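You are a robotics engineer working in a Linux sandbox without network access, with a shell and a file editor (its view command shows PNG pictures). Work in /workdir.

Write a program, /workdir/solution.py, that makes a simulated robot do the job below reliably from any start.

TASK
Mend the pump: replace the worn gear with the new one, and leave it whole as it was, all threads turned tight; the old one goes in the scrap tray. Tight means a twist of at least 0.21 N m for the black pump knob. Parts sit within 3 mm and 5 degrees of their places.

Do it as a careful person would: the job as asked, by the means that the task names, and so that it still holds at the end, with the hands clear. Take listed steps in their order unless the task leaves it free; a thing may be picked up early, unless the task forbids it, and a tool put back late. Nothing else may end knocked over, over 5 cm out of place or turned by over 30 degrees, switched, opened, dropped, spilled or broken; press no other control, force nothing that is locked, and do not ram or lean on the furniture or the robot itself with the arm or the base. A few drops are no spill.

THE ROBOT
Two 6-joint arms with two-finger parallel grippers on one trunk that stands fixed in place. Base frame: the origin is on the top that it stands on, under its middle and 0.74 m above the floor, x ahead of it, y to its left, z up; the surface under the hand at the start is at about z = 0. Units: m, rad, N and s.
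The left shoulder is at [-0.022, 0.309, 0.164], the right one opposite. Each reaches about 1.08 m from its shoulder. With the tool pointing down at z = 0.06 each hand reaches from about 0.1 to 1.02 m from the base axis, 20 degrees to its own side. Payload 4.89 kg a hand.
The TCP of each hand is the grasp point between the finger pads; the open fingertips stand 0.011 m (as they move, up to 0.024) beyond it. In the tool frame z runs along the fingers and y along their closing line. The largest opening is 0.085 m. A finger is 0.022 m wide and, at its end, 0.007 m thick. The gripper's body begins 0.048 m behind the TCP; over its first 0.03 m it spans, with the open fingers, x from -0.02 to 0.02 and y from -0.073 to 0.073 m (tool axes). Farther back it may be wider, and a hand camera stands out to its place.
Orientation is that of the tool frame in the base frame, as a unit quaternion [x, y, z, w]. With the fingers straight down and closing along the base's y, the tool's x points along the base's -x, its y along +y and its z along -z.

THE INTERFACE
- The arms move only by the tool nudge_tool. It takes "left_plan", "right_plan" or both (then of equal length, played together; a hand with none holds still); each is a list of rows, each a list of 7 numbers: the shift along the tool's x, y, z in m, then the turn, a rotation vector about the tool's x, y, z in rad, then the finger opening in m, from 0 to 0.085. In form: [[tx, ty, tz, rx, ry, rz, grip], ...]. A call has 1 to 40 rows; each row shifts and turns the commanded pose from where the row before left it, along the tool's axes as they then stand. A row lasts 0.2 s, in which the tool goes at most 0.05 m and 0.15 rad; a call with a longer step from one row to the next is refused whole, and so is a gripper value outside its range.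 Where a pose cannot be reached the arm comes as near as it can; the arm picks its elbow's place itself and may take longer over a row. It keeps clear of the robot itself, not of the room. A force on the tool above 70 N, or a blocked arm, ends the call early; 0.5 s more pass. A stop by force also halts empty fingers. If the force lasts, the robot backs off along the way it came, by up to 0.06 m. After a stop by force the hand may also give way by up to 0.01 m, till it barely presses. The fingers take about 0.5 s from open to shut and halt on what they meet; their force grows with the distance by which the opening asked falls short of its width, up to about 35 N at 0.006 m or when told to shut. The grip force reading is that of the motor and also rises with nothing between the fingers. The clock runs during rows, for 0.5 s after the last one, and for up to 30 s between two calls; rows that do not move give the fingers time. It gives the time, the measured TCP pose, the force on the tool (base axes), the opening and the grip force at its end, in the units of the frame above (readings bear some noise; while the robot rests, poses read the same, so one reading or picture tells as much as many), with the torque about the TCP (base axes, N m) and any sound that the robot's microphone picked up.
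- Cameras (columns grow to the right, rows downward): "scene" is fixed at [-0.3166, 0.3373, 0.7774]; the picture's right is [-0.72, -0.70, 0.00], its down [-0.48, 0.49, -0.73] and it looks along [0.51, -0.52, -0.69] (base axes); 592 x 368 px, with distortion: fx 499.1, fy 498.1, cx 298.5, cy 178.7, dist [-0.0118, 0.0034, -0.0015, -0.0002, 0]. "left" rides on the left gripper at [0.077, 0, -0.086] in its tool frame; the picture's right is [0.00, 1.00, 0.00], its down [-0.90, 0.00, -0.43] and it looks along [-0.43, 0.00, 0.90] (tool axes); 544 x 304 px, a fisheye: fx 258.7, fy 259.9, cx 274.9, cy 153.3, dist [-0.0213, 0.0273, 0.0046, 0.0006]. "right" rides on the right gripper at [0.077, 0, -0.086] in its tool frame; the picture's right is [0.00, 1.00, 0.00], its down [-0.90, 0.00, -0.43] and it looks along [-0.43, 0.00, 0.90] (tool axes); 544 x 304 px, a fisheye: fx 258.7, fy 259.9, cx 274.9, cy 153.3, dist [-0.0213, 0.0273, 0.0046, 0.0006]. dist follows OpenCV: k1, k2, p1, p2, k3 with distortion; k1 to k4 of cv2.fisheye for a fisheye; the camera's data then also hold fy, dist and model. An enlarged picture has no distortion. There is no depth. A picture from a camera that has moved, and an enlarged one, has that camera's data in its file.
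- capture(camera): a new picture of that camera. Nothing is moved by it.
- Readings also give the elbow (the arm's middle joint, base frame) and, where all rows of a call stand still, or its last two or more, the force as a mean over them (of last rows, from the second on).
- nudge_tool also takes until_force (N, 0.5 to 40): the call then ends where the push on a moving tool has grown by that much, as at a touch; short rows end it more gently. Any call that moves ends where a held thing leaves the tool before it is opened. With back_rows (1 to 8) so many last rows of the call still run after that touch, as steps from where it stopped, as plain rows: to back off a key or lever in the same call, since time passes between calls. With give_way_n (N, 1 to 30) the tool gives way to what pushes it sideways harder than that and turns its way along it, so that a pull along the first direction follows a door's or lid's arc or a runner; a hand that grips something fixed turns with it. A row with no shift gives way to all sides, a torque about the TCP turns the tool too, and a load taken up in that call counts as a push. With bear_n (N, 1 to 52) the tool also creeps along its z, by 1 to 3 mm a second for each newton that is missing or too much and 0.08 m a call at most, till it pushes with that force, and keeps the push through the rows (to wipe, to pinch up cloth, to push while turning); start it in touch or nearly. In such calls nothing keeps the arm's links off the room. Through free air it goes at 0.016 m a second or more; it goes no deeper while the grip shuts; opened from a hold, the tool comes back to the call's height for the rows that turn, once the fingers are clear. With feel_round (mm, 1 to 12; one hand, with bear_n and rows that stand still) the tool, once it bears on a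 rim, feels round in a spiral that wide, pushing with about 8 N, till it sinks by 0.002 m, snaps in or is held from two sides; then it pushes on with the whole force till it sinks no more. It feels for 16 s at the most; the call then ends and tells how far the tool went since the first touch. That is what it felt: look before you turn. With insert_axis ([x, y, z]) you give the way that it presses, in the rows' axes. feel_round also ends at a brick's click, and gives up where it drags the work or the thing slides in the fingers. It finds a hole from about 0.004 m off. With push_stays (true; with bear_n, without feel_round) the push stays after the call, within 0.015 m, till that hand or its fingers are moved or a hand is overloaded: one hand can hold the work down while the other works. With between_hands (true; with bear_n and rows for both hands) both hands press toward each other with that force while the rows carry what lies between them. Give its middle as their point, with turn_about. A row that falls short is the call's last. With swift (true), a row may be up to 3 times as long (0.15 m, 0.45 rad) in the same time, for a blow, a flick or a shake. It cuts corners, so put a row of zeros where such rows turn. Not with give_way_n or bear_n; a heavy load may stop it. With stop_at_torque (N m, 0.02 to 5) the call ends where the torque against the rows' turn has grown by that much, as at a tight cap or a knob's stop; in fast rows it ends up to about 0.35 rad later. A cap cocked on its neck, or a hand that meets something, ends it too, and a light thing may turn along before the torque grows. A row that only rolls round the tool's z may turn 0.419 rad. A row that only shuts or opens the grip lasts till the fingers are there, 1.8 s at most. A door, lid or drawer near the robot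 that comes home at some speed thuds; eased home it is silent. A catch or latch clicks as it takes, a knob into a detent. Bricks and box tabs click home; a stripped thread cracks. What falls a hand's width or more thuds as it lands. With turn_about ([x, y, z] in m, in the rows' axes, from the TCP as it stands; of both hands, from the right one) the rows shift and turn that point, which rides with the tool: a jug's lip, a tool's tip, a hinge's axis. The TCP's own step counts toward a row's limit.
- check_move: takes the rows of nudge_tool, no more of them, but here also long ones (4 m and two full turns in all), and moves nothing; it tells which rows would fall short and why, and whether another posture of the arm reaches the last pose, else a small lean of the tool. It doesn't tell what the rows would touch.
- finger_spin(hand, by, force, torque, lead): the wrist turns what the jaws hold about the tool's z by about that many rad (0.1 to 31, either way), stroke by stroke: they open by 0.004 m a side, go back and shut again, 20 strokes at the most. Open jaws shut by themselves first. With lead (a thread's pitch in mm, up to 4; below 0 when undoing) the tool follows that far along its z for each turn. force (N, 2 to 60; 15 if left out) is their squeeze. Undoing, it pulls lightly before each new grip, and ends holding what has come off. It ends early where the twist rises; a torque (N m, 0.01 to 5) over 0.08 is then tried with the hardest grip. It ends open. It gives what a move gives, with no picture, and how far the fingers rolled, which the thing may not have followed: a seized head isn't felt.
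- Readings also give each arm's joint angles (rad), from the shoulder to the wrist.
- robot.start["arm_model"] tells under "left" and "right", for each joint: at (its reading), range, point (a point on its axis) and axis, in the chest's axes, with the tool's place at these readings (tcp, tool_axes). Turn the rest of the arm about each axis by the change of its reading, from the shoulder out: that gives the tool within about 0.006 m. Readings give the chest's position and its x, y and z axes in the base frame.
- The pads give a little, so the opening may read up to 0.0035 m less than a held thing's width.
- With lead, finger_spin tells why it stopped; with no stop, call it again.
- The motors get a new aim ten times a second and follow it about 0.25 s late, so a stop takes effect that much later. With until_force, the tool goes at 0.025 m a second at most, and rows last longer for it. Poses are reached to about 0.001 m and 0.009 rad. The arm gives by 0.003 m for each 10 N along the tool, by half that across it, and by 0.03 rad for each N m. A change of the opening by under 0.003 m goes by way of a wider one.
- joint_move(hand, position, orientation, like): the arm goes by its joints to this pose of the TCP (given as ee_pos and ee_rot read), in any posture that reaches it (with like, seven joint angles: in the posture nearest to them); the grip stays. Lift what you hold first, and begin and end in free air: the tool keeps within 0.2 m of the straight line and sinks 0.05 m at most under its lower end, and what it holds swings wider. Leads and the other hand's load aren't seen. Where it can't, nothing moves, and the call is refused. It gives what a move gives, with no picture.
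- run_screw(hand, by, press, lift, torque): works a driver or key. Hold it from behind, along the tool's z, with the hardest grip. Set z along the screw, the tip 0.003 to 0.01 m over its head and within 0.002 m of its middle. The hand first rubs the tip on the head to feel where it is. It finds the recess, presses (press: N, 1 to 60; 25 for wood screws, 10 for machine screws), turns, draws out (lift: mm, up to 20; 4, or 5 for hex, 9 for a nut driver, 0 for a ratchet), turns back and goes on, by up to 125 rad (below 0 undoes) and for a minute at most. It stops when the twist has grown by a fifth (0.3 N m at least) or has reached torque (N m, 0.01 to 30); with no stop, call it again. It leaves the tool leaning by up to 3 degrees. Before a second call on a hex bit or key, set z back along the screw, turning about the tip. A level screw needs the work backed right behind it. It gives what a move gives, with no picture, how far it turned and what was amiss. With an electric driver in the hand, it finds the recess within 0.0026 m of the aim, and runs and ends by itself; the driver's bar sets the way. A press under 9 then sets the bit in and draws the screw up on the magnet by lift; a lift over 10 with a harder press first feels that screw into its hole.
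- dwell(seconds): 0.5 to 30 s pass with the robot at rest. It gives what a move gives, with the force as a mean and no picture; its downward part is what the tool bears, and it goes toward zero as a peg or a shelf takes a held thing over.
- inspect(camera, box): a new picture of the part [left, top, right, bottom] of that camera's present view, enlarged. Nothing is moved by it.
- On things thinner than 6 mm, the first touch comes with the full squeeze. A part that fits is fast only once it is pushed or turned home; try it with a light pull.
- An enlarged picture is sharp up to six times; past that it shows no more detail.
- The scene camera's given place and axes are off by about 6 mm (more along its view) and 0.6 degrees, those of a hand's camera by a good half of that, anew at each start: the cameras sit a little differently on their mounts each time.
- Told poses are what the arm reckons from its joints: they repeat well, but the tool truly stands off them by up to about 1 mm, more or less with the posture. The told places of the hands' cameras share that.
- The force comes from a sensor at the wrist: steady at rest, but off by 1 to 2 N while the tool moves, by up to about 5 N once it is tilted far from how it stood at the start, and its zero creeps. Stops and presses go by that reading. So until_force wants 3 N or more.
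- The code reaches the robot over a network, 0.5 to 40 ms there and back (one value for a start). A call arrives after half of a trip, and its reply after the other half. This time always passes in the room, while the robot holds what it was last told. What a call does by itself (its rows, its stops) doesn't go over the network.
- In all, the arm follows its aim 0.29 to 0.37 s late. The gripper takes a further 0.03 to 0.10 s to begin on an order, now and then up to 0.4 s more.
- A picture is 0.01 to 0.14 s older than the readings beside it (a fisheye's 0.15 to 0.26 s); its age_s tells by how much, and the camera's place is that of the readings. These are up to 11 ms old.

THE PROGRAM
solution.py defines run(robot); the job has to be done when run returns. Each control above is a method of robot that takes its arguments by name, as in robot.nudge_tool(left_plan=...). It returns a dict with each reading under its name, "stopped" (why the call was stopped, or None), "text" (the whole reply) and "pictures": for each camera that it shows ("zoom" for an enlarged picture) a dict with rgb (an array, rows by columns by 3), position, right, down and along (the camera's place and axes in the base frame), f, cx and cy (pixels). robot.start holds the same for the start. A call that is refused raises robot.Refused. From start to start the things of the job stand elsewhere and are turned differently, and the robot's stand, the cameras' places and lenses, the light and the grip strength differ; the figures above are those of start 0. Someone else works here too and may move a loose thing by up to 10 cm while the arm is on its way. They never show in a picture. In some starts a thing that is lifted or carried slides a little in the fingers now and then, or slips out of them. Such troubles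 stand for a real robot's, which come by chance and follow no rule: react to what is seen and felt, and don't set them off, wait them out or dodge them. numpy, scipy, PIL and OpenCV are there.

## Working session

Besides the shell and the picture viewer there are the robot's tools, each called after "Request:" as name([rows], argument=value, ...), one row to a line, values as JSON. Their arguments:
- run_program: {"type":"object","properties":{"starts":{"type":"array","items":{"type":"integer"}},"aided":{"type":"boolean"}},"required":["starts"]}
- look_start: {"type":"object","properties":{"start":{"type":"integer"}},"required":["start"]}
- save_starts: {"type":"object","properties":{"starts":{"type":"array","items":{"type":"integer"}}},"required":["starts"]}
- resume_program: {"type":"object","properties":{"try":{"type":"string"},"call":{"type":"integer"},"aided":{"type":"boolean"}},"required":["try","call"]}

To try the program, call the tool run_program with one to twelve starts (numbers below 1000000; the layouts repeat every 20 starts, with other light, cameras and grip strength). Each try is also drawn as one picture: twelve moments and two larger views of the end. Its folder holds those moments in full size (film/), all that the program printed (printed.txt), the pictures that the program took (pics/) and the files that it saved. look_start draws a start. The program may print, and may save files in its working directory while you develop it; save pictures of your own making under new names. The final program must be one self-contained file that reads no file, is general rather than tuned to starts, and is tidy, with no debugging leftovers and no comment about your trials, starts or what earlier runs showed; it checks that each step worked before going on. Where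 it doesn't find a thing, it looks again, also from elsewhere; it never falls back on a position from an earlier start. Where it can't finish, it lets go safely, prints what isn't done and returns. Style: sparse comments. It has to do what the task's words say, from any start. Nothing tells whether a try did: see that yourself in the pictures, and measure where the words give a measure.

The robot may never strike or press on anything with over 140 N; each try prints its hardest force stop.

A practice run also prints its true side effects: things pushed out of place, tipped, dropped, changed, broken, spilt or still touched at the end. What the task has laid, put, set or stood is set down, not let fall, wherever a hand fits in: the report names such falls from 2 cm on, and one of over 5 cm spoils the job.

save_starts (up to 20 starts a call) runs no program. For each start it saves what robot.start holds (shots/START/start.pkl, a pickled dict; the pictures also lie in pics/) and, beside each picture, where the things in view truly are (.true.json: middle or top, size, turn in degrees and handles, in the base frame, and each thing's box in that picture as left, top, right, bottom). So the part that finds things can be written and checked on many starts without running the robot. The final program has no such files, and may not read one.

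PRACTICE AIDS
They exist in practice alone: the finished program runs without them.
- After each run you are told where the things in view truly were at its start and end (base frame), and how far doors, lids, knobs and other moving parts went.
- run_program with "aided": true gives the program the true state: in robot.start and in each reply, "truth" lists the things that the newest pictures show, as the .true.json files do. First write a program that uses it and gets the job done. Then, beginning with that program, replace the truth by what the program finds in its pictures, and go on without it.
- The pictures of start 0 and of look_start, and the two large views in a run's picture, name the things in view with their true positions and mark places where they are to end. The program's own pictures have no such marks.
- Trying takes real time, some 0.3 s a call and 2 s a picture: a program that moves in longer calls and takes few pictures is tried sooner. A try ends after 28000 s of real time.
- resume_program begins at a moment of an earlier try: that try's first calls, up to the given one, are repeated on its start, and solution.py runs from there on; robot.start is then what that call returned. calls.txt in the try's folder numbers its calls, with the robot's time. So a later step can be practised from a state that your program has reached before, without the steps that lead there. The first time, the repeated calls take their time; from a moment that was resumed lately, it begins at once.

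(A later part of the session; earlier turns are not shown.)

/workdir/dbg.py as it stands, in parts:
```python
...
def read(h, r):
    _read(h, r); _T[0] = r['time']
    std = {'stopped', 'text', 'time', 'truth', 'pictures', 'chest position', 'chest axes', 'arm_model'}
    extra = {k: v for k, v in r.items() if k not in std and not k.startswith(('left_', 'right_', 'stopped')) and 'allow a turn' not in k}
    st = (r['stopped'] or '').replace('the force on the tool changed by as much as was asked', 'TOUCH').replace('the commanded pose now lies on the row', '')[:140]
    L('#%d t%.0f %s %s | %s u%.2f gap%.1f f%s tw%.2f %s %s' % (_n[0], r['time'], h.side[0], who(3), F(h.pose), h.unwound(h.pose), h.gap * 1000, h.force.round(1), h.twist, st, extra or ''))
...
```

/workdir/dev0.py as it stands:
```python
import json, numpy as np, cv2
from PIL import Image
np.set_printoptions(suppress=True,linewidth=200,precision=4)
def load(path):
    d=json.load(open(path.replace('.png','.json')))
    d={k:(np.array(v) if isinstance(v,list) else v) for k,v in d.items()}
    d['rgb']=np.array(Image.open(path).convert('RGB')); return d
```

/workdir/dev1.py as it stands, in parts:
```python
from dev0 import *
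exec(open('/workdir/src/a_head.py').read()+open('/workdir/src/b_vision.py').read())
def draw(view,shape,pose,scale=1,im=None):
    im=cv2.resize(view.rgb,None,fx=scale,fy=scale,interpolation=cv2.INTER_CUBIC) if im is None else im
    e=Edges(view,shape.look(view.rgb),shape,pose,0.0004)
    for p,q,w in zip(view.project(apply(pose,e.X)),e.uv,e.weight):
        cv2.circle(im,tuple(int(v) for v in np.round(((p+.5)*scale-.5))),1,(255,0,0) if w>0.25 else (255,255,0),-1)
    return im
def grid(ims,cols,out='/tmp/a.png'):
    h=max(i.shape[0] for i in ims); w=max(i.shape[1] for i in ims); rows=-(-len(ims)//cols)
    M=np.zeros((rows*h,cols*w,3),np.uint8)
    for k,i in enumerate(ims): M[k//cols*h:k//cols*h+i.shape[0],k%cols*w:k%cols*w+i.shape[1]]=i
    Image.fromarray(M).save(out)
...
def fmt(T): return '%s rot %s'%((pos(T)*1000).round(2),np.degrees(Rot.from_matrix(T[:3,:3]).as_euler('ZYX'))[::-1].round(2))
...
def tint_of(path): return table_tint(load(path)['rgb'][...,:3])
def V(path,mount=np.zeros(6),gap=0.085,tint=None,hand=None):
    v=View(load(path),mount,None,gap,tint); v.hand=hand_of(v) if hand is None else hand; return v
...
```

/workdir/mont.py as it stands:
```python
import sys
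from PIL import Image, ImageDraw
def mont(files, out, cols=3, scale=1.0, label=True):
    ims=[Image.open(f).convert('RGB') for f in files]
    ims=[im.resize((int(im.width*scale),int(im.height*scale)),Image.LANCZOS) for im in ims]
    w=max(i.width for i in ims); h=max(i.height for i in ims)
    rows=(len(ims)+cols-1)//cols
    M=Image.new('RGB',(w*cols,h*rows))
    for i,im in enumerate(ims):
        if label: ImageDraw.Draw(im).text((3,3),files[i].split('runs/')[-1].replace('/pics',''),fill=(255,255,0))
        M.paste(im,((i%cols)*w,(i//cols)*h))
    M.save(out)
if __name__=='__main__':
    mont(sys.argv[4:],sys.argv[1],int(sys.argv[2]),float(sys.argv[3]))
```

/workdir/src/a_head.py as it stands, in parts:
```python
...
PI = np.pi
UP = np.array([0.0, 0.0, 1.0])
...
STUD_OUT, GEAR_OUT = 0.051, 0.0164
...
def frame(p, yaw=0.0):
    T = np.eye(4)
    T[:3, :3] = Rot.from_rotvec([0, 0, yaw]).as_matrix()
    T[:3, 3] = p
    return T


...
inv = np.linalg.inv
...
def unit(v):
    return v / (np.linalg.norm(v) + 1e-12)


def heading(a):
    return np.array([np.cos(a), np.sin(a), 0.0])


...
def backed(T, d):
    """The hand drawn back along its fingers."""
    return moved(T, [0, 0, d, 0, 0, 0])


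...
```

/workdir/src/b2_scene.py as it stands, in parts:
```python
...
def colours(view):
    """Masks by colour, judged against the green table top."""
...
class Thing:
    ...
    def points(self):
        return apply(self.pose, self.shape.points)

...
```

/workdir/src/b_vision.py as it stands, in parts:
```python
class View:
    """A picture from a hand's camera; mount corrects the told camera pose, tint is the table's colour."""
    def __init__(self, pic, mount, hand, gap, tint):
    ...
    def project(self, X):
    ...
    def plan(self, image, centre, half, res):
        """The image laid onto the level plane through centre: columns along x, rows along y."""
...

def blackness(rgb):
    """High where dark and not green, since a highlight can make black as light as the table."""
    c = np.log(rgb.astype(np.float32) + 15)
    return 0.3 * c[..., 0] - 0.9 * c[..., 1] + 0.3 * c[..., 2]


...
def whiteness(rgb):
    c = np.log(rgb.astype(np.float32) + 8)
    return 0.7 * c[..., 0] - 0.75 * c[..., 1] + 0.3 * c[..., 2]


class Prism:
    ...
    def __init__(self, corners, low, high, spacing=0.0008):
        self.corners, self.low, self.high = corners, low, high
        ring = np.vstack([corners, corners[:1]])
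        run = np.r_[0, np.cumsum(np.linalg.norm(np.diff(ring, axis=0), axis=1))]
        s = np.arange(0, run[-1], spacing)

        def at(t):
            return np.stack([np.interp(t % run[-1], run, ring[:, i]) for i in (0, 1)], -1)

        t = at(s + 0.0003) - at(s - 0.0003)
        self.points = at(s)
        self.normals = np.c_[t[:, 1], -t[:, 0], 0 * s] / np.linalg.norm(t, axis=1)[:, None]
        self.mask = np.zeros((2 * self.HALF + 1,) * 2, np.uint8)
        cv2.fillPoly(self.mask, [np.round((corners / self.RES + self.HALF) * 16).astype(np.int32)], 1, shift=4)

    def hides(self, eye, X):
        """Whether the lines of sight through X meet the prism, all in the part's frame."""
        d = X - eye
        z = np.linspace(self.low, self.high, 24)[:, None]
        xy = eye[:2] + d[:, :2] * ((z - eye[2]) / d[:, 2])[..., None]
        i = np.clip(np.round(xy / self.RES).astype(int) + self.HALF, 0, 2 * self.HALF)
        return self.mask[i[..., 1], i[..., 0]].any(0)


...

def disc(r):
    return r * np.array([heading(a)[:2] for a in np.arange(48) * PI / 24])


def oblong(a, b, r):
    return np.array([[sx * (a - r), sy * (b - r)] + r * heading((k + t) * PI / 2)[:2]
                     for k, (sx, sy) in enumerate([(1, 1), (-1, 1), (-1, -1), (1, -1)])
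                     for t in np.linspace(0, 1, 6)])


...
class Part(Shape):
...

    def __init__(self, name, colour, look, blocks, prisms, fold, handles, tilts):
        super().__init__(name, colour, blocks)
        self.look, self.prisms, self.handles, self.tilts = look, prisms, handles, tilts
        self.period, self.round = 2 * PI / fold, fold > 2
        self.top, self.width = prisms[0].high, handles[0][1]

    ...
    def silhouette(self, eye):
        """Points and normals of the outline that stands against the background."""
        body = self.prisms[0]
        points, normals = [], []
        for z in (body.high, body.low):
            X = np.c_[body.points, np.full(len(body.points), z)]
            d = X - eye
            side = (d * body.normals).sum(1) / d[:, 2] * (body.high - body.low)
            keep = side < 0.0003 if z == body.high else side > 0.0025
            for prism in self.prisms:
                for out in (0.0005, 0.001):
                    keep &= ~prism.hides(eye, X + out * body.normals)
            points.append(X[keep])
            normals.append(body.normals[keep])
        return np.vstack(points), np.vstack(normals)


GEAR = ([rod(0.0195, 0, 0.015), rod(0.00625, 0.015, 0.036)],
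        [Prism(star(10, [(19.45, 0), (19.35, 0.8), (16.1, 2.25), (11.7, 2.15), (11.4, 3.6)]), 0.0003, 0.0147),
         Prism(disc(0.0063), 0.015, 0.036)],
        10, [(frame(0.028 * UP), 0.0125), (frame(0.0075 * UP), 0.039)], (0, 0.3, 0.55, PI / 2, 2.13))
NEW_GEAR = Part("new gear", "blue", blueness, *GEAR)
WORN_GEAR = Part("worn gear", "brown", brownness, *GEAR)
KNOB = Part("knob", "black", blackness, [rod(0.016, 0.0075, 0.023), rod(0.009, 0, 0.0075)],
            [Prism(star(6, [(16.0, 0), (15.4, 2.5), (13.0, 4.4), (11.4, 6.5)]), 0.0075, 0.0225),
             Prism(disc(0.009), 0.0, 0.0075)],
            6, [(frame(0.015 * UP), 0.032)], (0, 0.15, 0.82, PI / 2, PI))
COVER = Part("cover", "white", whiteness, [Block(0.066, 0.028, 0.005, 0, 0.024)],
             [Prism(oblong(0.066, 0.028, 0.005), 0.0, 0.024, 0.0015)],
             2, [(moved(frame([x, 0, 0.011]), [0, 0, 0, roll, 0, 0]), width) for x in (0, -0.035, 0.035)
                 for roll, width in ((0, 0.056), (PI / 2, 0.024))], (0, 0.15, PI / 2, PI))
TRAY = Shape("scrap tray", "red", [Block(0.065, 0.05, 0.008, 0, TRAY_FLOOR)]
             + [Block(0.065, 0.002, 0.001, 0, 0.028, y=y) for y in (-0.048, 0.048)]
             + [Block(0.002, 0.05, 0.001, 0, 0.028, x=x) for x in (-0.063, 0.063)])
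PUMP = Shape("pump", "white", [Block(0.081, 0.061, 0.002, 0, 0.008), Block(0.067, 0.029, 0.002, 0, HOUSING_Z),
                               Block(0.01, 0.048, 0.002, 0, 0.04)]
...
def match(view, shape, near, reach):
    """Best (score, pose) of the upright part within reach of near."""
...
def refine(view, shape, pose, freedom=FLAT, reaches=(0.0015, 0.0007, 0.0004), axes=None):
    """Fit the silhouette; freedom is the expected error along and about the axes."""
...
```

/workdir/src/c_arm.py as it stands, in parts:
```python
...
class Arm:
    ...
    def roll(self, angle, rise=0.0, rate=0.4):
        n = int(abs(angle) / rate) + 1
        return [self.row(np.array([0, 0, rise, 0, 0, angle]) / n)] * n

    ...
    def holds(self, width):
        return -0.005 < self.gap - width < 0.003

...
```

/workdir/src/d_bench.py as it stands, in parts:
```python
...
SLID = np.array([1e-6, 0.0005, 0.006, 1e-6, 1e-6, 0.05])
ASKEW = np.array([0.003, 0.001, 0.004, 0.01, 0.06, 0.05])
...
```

```bash
cd /workdir && grep -n "truth" runs/012_start7/log.txt | cut -c1-700 | sed -n '3,12p'; ls runs/012_start7/pics | grep png | tr '\n' ' '
```

```text
124:    truth [('rive gear', [0.28, 0.046, 0.048], -90.0, 0), ('new gear', [0.362, 0.041, 0.018], -108.0, 0), ('ump cover', [0.391, -0.071, 0.012], -90.0, 0), ('pump knob', [0.18, 0.06, 0.012], 104.0, 0), ('pump knob', [0.18, 0.001, 0.012], 104.0, 0), ('worn gear', [0.286, 0.167, 0.022], -72.0, 0), ('crap tray', [0.283, 0.167, 0.004], 1.0, None), ('crap tray', [0.283, 0.167, 0.014], 1.0, 0), ('leaflet', [0.55, 0.067, 0.133], -78.0, 0), ('se carton', [0.61, 0.46, 0.02], -82.0, 0)]
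173:    truth [('new gear', [0.28, 0.014, 0.048], -108.0, 0), ('ump cover', [0.28, 0.03, 0.058], -90.0, 0), ('pump knob', [0.18, 0.06, 0.012], 104.0, 0), ('pump knob', [0.131, 0.026, 0.012], 105.0, 0), ('worn gear', [0.286, 0.167, 0.022], -72.0, 0), ('crap tray', [0.283, 0.167, 0.004], 1.0, None)]
175:    truth [('new gear', [0.28, 0.014, 0.048], -108.0, 0), ('ump cover', [0.28, 0.03, 0.058], -90.0, 0), ('pump knob', [0.18, 0.06, 0.012], 104.0, 0), ('pump knob', [0.131, 0.026, 0.012], 105.0, 0), ('worn gear', [0.286, 0.167, 0.022], -72.0, 0), ('crap tray', [0.283, 0.167, 0.004], 1.0, None), ('leaflet', [0.55, 0.067, 0.133], -78.0, 0)]
188:    truth [('new gear', [0.28, 0.014, 0.048], -108.0, 0), ('ump cover', [0.28, 0.03, 0.058], -90.0, 0), ('pump knob', [0.18, 0.06, 0.012], 104.0, 0), ('pump knob', [0.131, 0.026, 0.012], 105.0, 0), ('worn gear', [0.286, 0.167, 0.022], -72.0, 0), ('crap tray', [0.283, 0.167, 0.004], 1.0, None), ('leaflet', [0.55, 0.067, 0.133], -78.0, 0), ('crap tray', [0.283, 0.167, 0.014], 1.0, 0)]
219:    truth [('new gear', [0.28, 0.014, 0.048], -108.0, 0), ('ump cover', [0.28, 0.03, 0.058], -90.0, 0), ('pump knob', [0.18, 0.06, 0.012], 104.0, 0), ('pump knob', [0.131, 0.026, 0.012], 105.0, 0), ('worn gear', [0.286, 0.167, 0.022], -72.0, 0), ('crap tray', [0.283, 0.167, 0.004], 1.0, None), ('crap tray', [0.283, 0.167, 0.014], 1.0, 0), ('leaflet', [0.55, 0.067, 0.133], -78.0, 0)]
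250:    truth [('new gear', [0.28, 0.014, 0.048], -108.0, 0), ('ump cover', [0.28, 0.03, 0.058], -90.0, 0), ('pump knob', [0.18, 0.06, 0.012], 104.0, 0), ('pump knob', [0.108, 0.114, 0.016], 119.0, 90), ('worn gear', [0.287, 0.167, 0.022], -72.0, 0), ('crap tray', [0.284, 0.167, 0.004], 1.0, None)]
252:    truth [('new gear', [0.28, 0.014, 0.048], -108.0, 0), ('ump cover', [0.28, 0.03, 0.058], -90.0, 0), ('pump knob', [0.18, 0.06, 0.012], 104.0, 0), ('pump knob', [0.108, 0.114, 0.016], 119.0, 90), ('worn gear', [0.287, 0.167, 0.022], -72.0, 0), ('crap tray', [0.284, 0.167, 0.004], 1.0, None), ('leaflet', [0.55, 0.067, 0.133], -78.0, 0)]
000_left.png 000_right.png 000_scene.png 007_right.png 012_left.png 019_zoom.png 023_zoom.png 026_zoom.png 030_zoom.png 153_zoom.png 167_right.png 171_zoom.png 179_zoom.png 187_zoom.png 190_zoom.png 199_zoom.png 206_zoom.png 216_right.png 219_right.png 226_zoom.png 230_zoom.png 233_zoom.png 238_right.png 242_zoom.png 272_left.png 280_zoom.png 284_zoom.png 287_zoom.png 312_right.png 315_right.png 322_zoom.png 326_zoom.png 329_zoom.png 388_zoom.png 398_zoom.png 440_zoom.png 448_zoom.png 491_zoom.png 492_zoom.png 
```

```bash
cd /workdir && PYTHONPATH=.:$PYTHONPATH python mont.py /tmp/a.png 4 0.75 runs/012_start7/pics/{206,280,284,287,322,326,329,388,398,448,491,492}_zoom.png
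```

```text
(no output)
```

View /tmp/a.png

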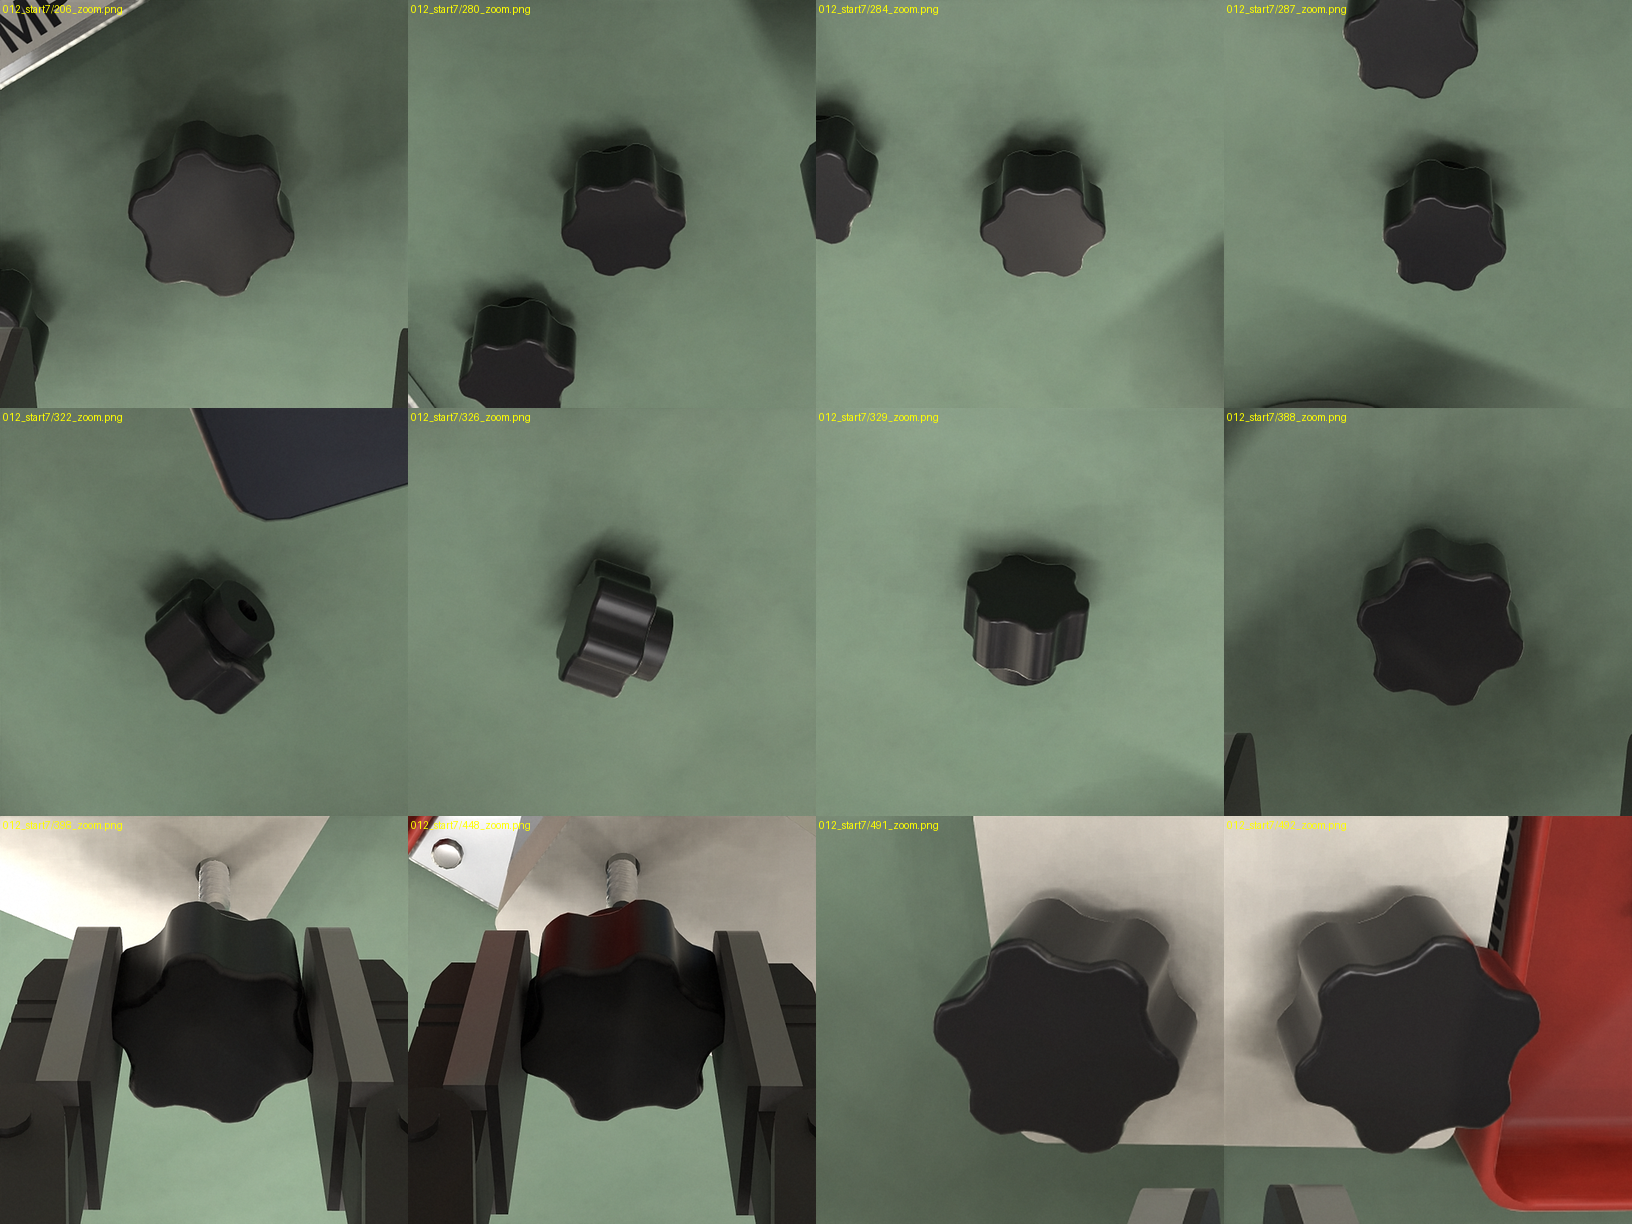

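```bash
cd /workdir && PYTHONPATH=.:$PYTHONPATH python mont.py /tmp/a.png 3 1 runs/012_start7/pics/199_zoom.png $(ls runs/012_start9/pics/*zoom.png | sed -n '10p') $(ls runs/012_start10/pics/*zoom.png | sed -n '10p') runs/012_start1/pics/012_left.png runs/012_start7/pics/012_left.png runs/012_start10/pics/012_left.png; grep "look_at_load.*cover" runs/012_start{9,10}/log.txt; cat > t7.py <<'E'
from dev1 import *
import glob
for d in sorted(glob.glob('runs/01[0-2]_start*')):
    fs=sorted(glob.glob(d+'/pics/0[01][1-9]_left.png')+glob.glob(d+'/pics/010_left.png'))
    if not fs: continue
    v=V(fs[0],tint=tint_of(fs[0]))
    t,seen=v.plan(colours(v)['table'],np.array([0.3,0,0]),0.8,0.005)
    t=cv2.morphologyEx(((t>0.5)&seen).astype(np.uint8),cv2.MORPH_OPEN,np.ones((5,5)))
    n,lab,st,_=cv2.connectedComponentsWithStats(t); k=1+np.argmax(st[1:,4]); i,j=np.nonzero(lab==k)
    y=i*0.005-0.8; x=j*0.005-0.5
    print(d,'ymax',[round(y[(x>a)&(x<a+.05)].max(),3) for a in (0.2,0.3,0.4)],'xmax',round(x.max(),3),'xmin',round(x.min(),3), open(d+'/log.txt').read().split('pump_sightings')[1][:70].split("['")[1][:22] if 'pump_sightings' in open(d+'/log.txt').read() else '')
E
PYTHONPATH=.:$PYTHONPATH python t7.py
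```

```text
runs/012_start9/log.txt:    refine look_at_load<seat<fit #167 cover 0.89 [  0.   -0.2 -24.6] y0.0 t0.2
runs/012_start9/log.txt:    refine look_at_load<seat<fit #167 cover 0.89 [  0.   -0.2 -24.6] y0.0 t0.2
runs/012_start9/log.txt:    refine look_at_load<seat<fit #167 cover 0.89 [  0.   -0.2 -24.7] y0.0 t0.2
runs/012_start10/log.txt:    refine look_at_load<seat<fit #167 cover 0.93 [ -0.2  -0.5 -23.9] y0.0 t0.1
runs/012_start10/log.txt:    refine look_at_load<seat<fit #167 cover 0.93 [ -0.2  -0.5 -23.9] y0.0 t0.1
runs/012_start10/log.txt:    refine look_at_load<seat<fit #167 cover 0.93 [ -0.2  -0.5 -23.9] y0.0 t0.1
runs/010_start0 ymax [np.float64(0.485), np.float64(0.485), np.float64(0.485)] xmax 0.675 xmin -0.05 [ 231. -122.    0.] y9
runs/010_start1 ymax [np.float64(0.58), np.float64(0.585), np.float64(0.58)] xmax 0.675 xmin -0.045 [230. -20.   0.] y90.0
runs/010_start14 ymax [np.float64(0.695), np.float64(0.69), np.float64(0.69)] xmax 0.62 xmin -0.05 [175.  81.   0.] y88.9
runs/010_start7 ymax [np.float64(0.64), np.float64(0.64), np.float64(0.64)] xmax 0.695 xmin -0.055 [284.  29.   0.] y90.0
runs/011_start2 ymax [np.float64(0.58), np.float64(0.58), np.float64(0.58)] xmax 0.665 xmin -0.05 [228. -17.   0.] y90.0
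runs/011_start4 ymax [np.float64(0.485), np.float64(0.485), np.float64(0.485)] xmax 0.7 xmin -0.05 [ 281. -119.    0.] y9
runs/011_start6 ymax [np.float64(0.59), np.float64(0.59), np.float64(0.59)] xmax 0.63 xmin -0.045 [182. -16.   0.] y90.0
runs/011_start8 ymax [np.float64(0.485), np.float64(0.485), np.float64(0.485)] xmax 0.695 xmin -0.045 [ 281. -121.    0.] y9
runs/012_start1 ymax [np.float64(0.585), np.float64(0.58), np.float64(0.58)] xmax 0.675 xmin -0.045 [230. -20.   0.] y90.0
runs/012_start10 ymax [np.float64(0.53), np.float64(0.535), np.float64(0.53)] xmax 0.695 xmin -0.045 [278. -71.   0.] y90.0
runs/012_start7 ymax [np.float64(0.64), np.float64(0.64), np.float64(0.64)] xmax 0.695 xmin -0.05 [284.  29.   0.] y90.0
runs/012_start9 ymax [np.float64(0.63), np.float64(0.63), np.float64(0.625)] xmax 0.695 xmin -0.05 [280.  30.   0.] y90.0
```

View /tmp/a.png

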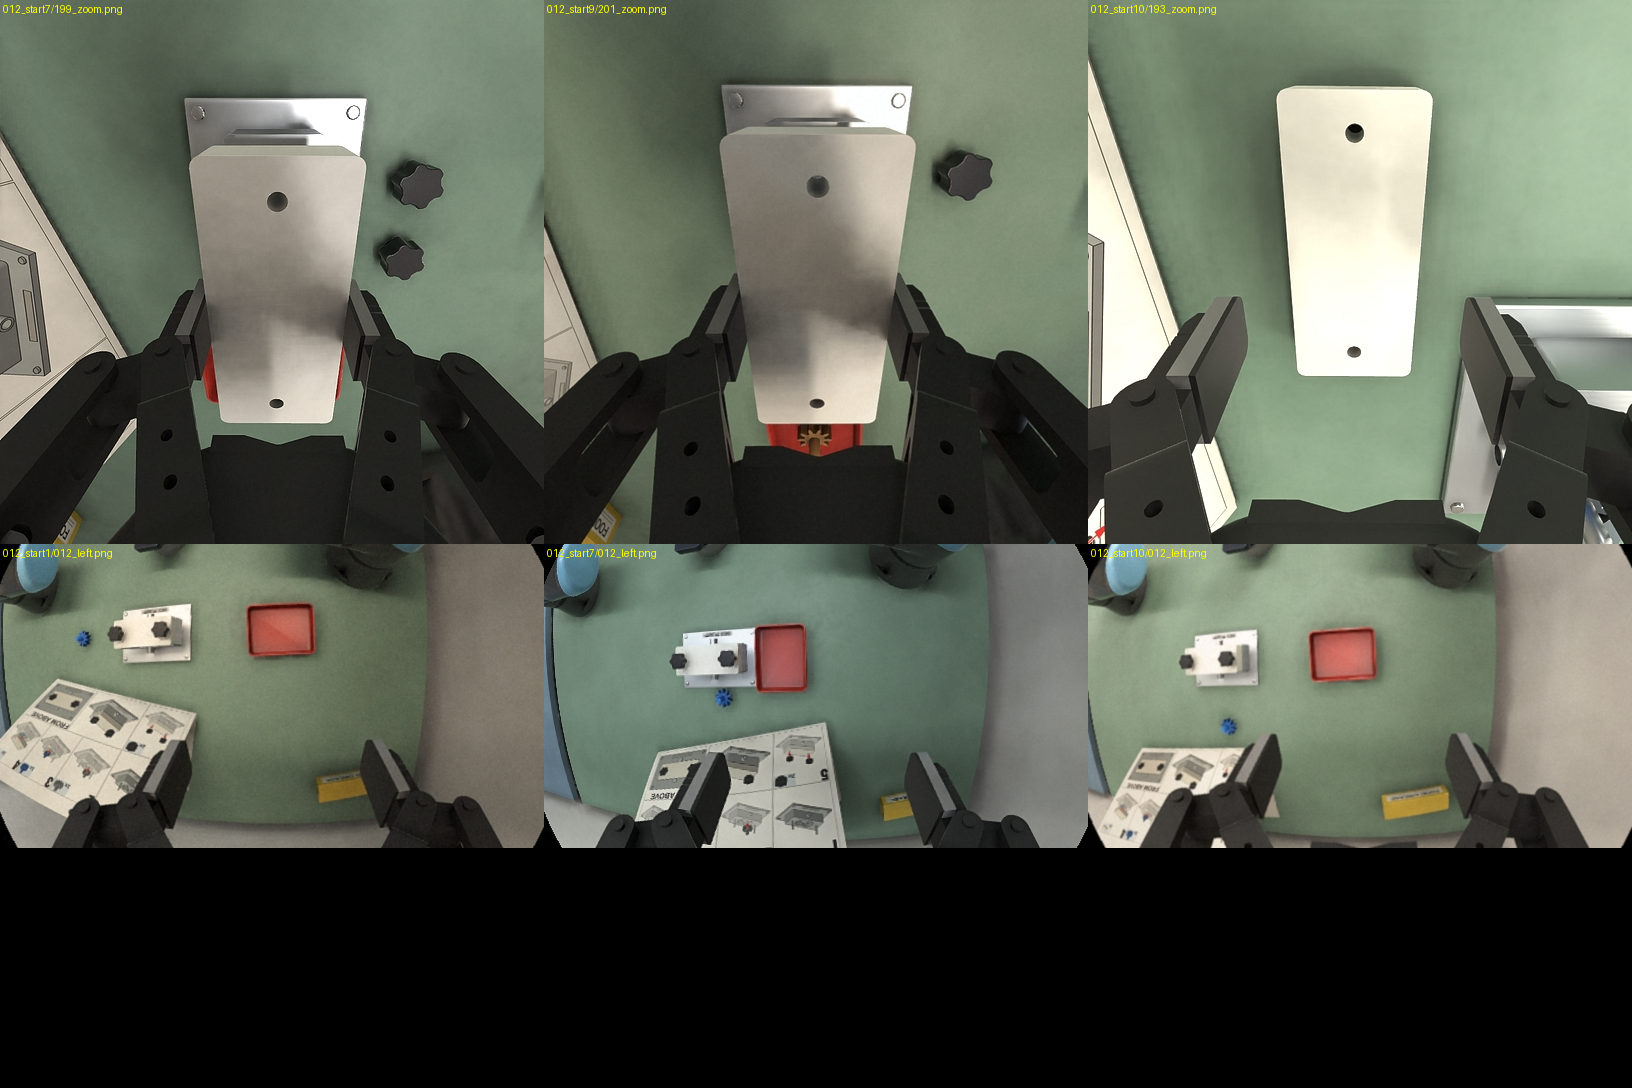

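```bash
cd /workdir && cat > t8.py <<'E'
from dev1 import *
ims=[]
for f,edge in (('runs/012_start1/pics/218_zoom.png',0),('runs/012_start1/pics/000_scene.png',0.585),('runs/012_start10/pics/000_scene.png',0.535)):
    p=load(f)
    if not edge: continue
    p['model']=None
    v=View(p,np.zeros(6),np.eye(4),0,None); im=cv2.resize(v.rgb,None,fx=2,fy=2,interpolation=cv2.INTER_CUBIC)
    im=np.clip(im*1.5,0,255).astype(np.uint8)
    for dy,col in ((0,(255,0,0)),(0.05,(255,255,0))):
        for z in (0,-0.74):
            for x in np.arange(-0.5,0.8,0.03):
                u=v.project(np.array([x,edge+dy,z]))*2; cv2.circle(im,(int(u[0]),int(u[1])),1,col,-1)
    ims.append(im)
grid(ims,1)
E
PYTHONPATH=.:$PYTHONPATH python t8.py
```

```text
(no output)
```

View /tmp/a.png

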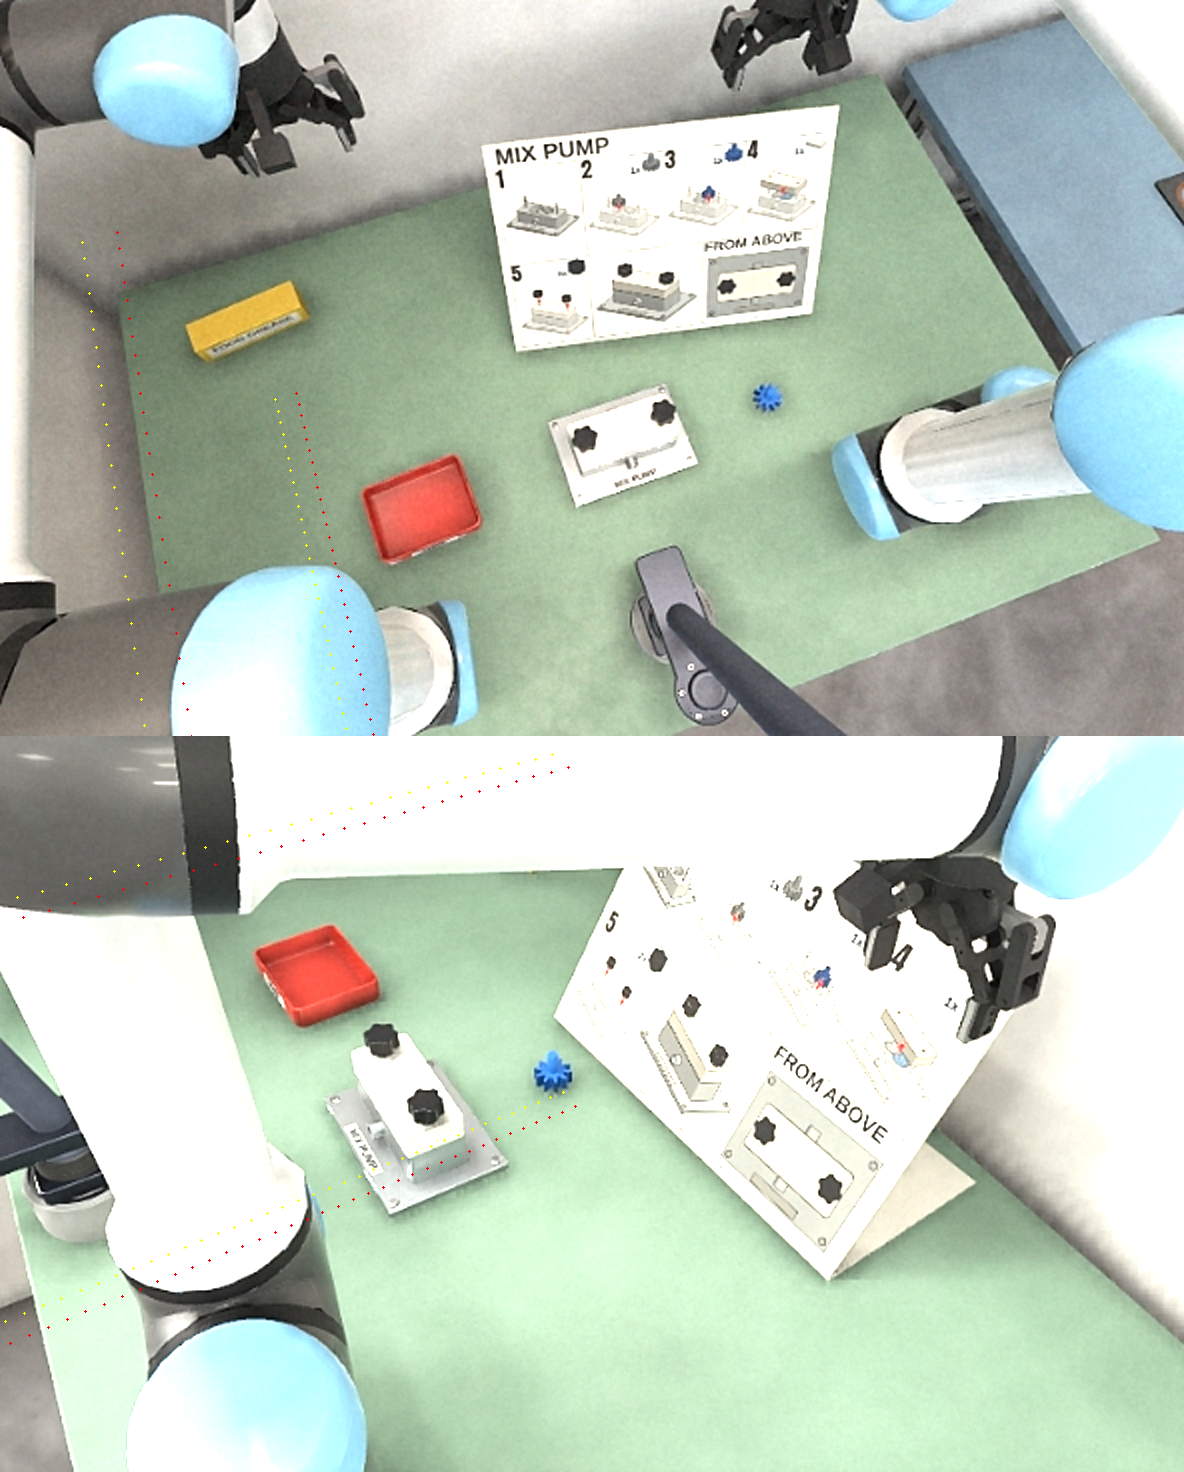

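```bash
cd /workdir && cp -r src old/src_v2 && python - <<'E'
import re
p='src/b_vision.py'; s=open(p).read()
s=s.replace('''def blackness(rgb):
    """High where dark and not green, since a highlight can make black as light as the table."""
    c = np.log(rgb.astype(np.float32) + 15)
    return 0.3 * c[..., 0] - 0.9 * c[..., 1] + 0.3 * c[..., 2]
''','''def gaudiness(c):
    return np.maximum(np.abs(c[..., 0] - c[..., 2]) - 0.25, 0)


def blackness(rgb):
    """High where dark and not green, since a highlight can make black as light as the table."""
    c = np.log(rgb.astype(np.float32) + 15)
    return 0.3 * c[..., 0] - 0.9 * c[..., 1] + 0.3 * c[..., 2] - 0.6 * gaudiness(c)
''')
s=s.replace('''    return 0.7 * c[..., 0] - 0.75 * c[..., 1] + 0.3 * c[..., 2]
''','''    return 0.7 * c[..., 0] - 0.75 * c[..., 1] + 0.3 * c[..., 2] - 0.9 * gaudiness(c)
''')
s=s.replace('''    def hides(self, eye, X):
        """Whether the lines of sight through X meet the prism, all in the part's frame."""
        d = X - eye
        z = np.linspace(self.low, self.high, 24)[:, None]
        xy = eye[:2] + d[:, :2] * ((z - eye[2]) / d[:, 2])[..., None]
        i = np.clip(np.round(xy / self.RES).astype(int) + self.HALF, 0, 2 * self.HALF)
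        return self.mask[i[..., 1], i[..., 0]].any(0)
''','''    def holds(self, X):
        i = np.clip(np.round(X / self.RES).astype(int) + self.HALF, 0, 2 * self.HALF)
        return (self.mask[i[..., 1], i[..., 0]] > 0) & (X[..., 2] > self.low) & (X[..., 2] < self.high)

    def hides(self, eye, X):
        """Whether the lines of sight through X meet the prism, all in the part's frame."""
        d = X - eye
        z = np.linspace(self.low + 1e-6, self.high - 1e-6, 24)[:, None]
        return self.holds(eye + d * ((z - eye[2]) / d[:, 2])[..., None]).any(0)
''')
s=s.replace('''    def __init__(self, name, colour, look, blocks, prisms, fold, handles, tilts):
        super().__init__(name, colour, blocks)
        self.look, self.prisms, self.handles, self.tilts = look, prisms, handles, tilts
''','''    def __init__(self, name, colour, look, blocks, prisms, bores, fold, handles, tilts):
        super().__init__(name, colour, blocks)
        self.look, self.prisms, self.bores, self.handles, self.tilts = look, prisms, bores, handles, tilts
''')
s=s.replace('''            points.append(X[keep])
            normals.append(body.normals[keep])
        return np.vstack(points), np.vstack(normals)
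''','''            points.append(X[keep])
            normals.append(body.normals[keep])
        for x, r, z in self.bores:
            if z == body.high:
                points.append([x, 0, z] + r * SPOKES)
                normals.append(-SPOKES)
        return np.vstack(points), np.vstack(normals)

    @lru_cache(maxsize=None)
    def creases(self, *sight):
        """Points and directions of all the edges that show from this side."""
        sight = unit(np.array(sight))
        lines = [([x, 0, z] + r * SPOKES, np.cross(UP, SPOKES)) for x, r, z in self.bores if (z - 0.001) * sight[2] > 0]
        for prism in self.prisms:
            for z in (prism.low, prism.high):
                lines.append((np.c_[prism.points, np.full(len(prism.points), z)], np.cross(UP, prism.normals)))
            facing, z = prism.normals @ sight > 0, np.arange(prism.low, prism.high, prism.spacing)[:, None]
            lines += [(np.r_[p, 0] + z * UP, 0 * z + UP) for p in prism.points[facing != np.roll(facing, 1)]]
        X, along = (np.vstack(column) for column in zip(*lines))
        rays = X + sight * np.arange(0.002, 0.04, 0.001)[:, None, None]
        shown = ~np.any([prism.holds(rays).any(0) for prism in self.prisms], 0)
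        return X[shown], along[shown]
''')
s=s.replace("self.corners, self.low, self.high = corners, low, high","self.corners, self.low, self.high, self.spacing = corners, low, high, spacing")
s=s.replace('''def disc(r):
    return r * np.array([heading(a)[:2] for a in np.arange(48) * PI / 24])
''','''SPOKES = np.array([heading(a) for a in np.arange(24) * PI / 12])


def disc(r):
    return r * np.array([heading(a)[:2] for a in np.arange(48) * PI / 24])
''')
s=s.replace('''         Prism(disc(0.0063), 0.015, 0.036)],
        10,''','''         Prism(disc(0.0063), 0.015, 0.036)],
        [], 10,''')
s=s.replace('''             Prism(disc(0.009), 0.0, 0.0075)],
            6,''','''             Prism(disc(0.009), 0.0, 0.0075)],
            [(0, 0.003, 0)], 6,''')
s=s.replace('''             [Prism(oblong(0.066, 0.028, 0.005), 0.0, 0.024, 0.0015)],
''','''             [Prism(oblong(0.066, 0.028, 0.005), 0.0, 0.024, 0.0015)],
             [(end * x, r, z) for end in (-1, 1)
              for x, r, z in ((STUD_OUT, 0.0034, 0.024), (STUD_OUT, 0.0034, 0), (GEAR_OUT, 0.0066, 0))],
''')
open(p,'w').write(s)
E
cat > t9.py <<'E'
from dev1 import *
d='runs/012_start7/pics/'; mount=np.array([-0.29,-2.55,-5.37,6.05,-6.46,-2.47])/1000; tint=tint_of(d+'007_right.png')
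v=V(d+'199_zoom.png',mount,0.056,tint)
pose=v.hand@frame([0.0005,0.0003,-0.0248]); SLID = np.array([1e-6, 0.0005, 0.006, 1e-6, 1e-6, 0.05]);ASKEW = np.array([0.003, 0.001, 0.004, 0.01, 0.06, 0.05])
ims=[]
for fr in (SLID,ASKEW):
    s,T=refine(v,COVER,pose,fr,(0.004, 0.002, 0.0007, 0.0004),backed(v.hand,-0.012)); print(s,fmt(inv(v.hand)@T)); ims.append(draw(v,COVER,T,1.5))
w=whiteness(v.rgb); ims.append(np.dstack([np.clip((w-0.6)*300,0,255).astype(np.uint8)]*3))
v=V(d+'492_zoom.png',mount,0.0456,tint); r=match(v,KNOB,np.array([.2796,.0814,.07]),0.008); print(r[0],refine(v,KNOB,r[1])[0])
grid(ims,3)
E
PYTHONPATH=.:$PYTHONPATH python t9.py
```

```text
0.6068965517241379 [  0.5    0.06 -24.52] rot [ 0.   -0.   -0.05]
0.9241379310344827 [ -0.83   0.04 -24.43] rot [-0.09 -0.17 -0.05]
0.8348249197006226 0.8073394495412844
```

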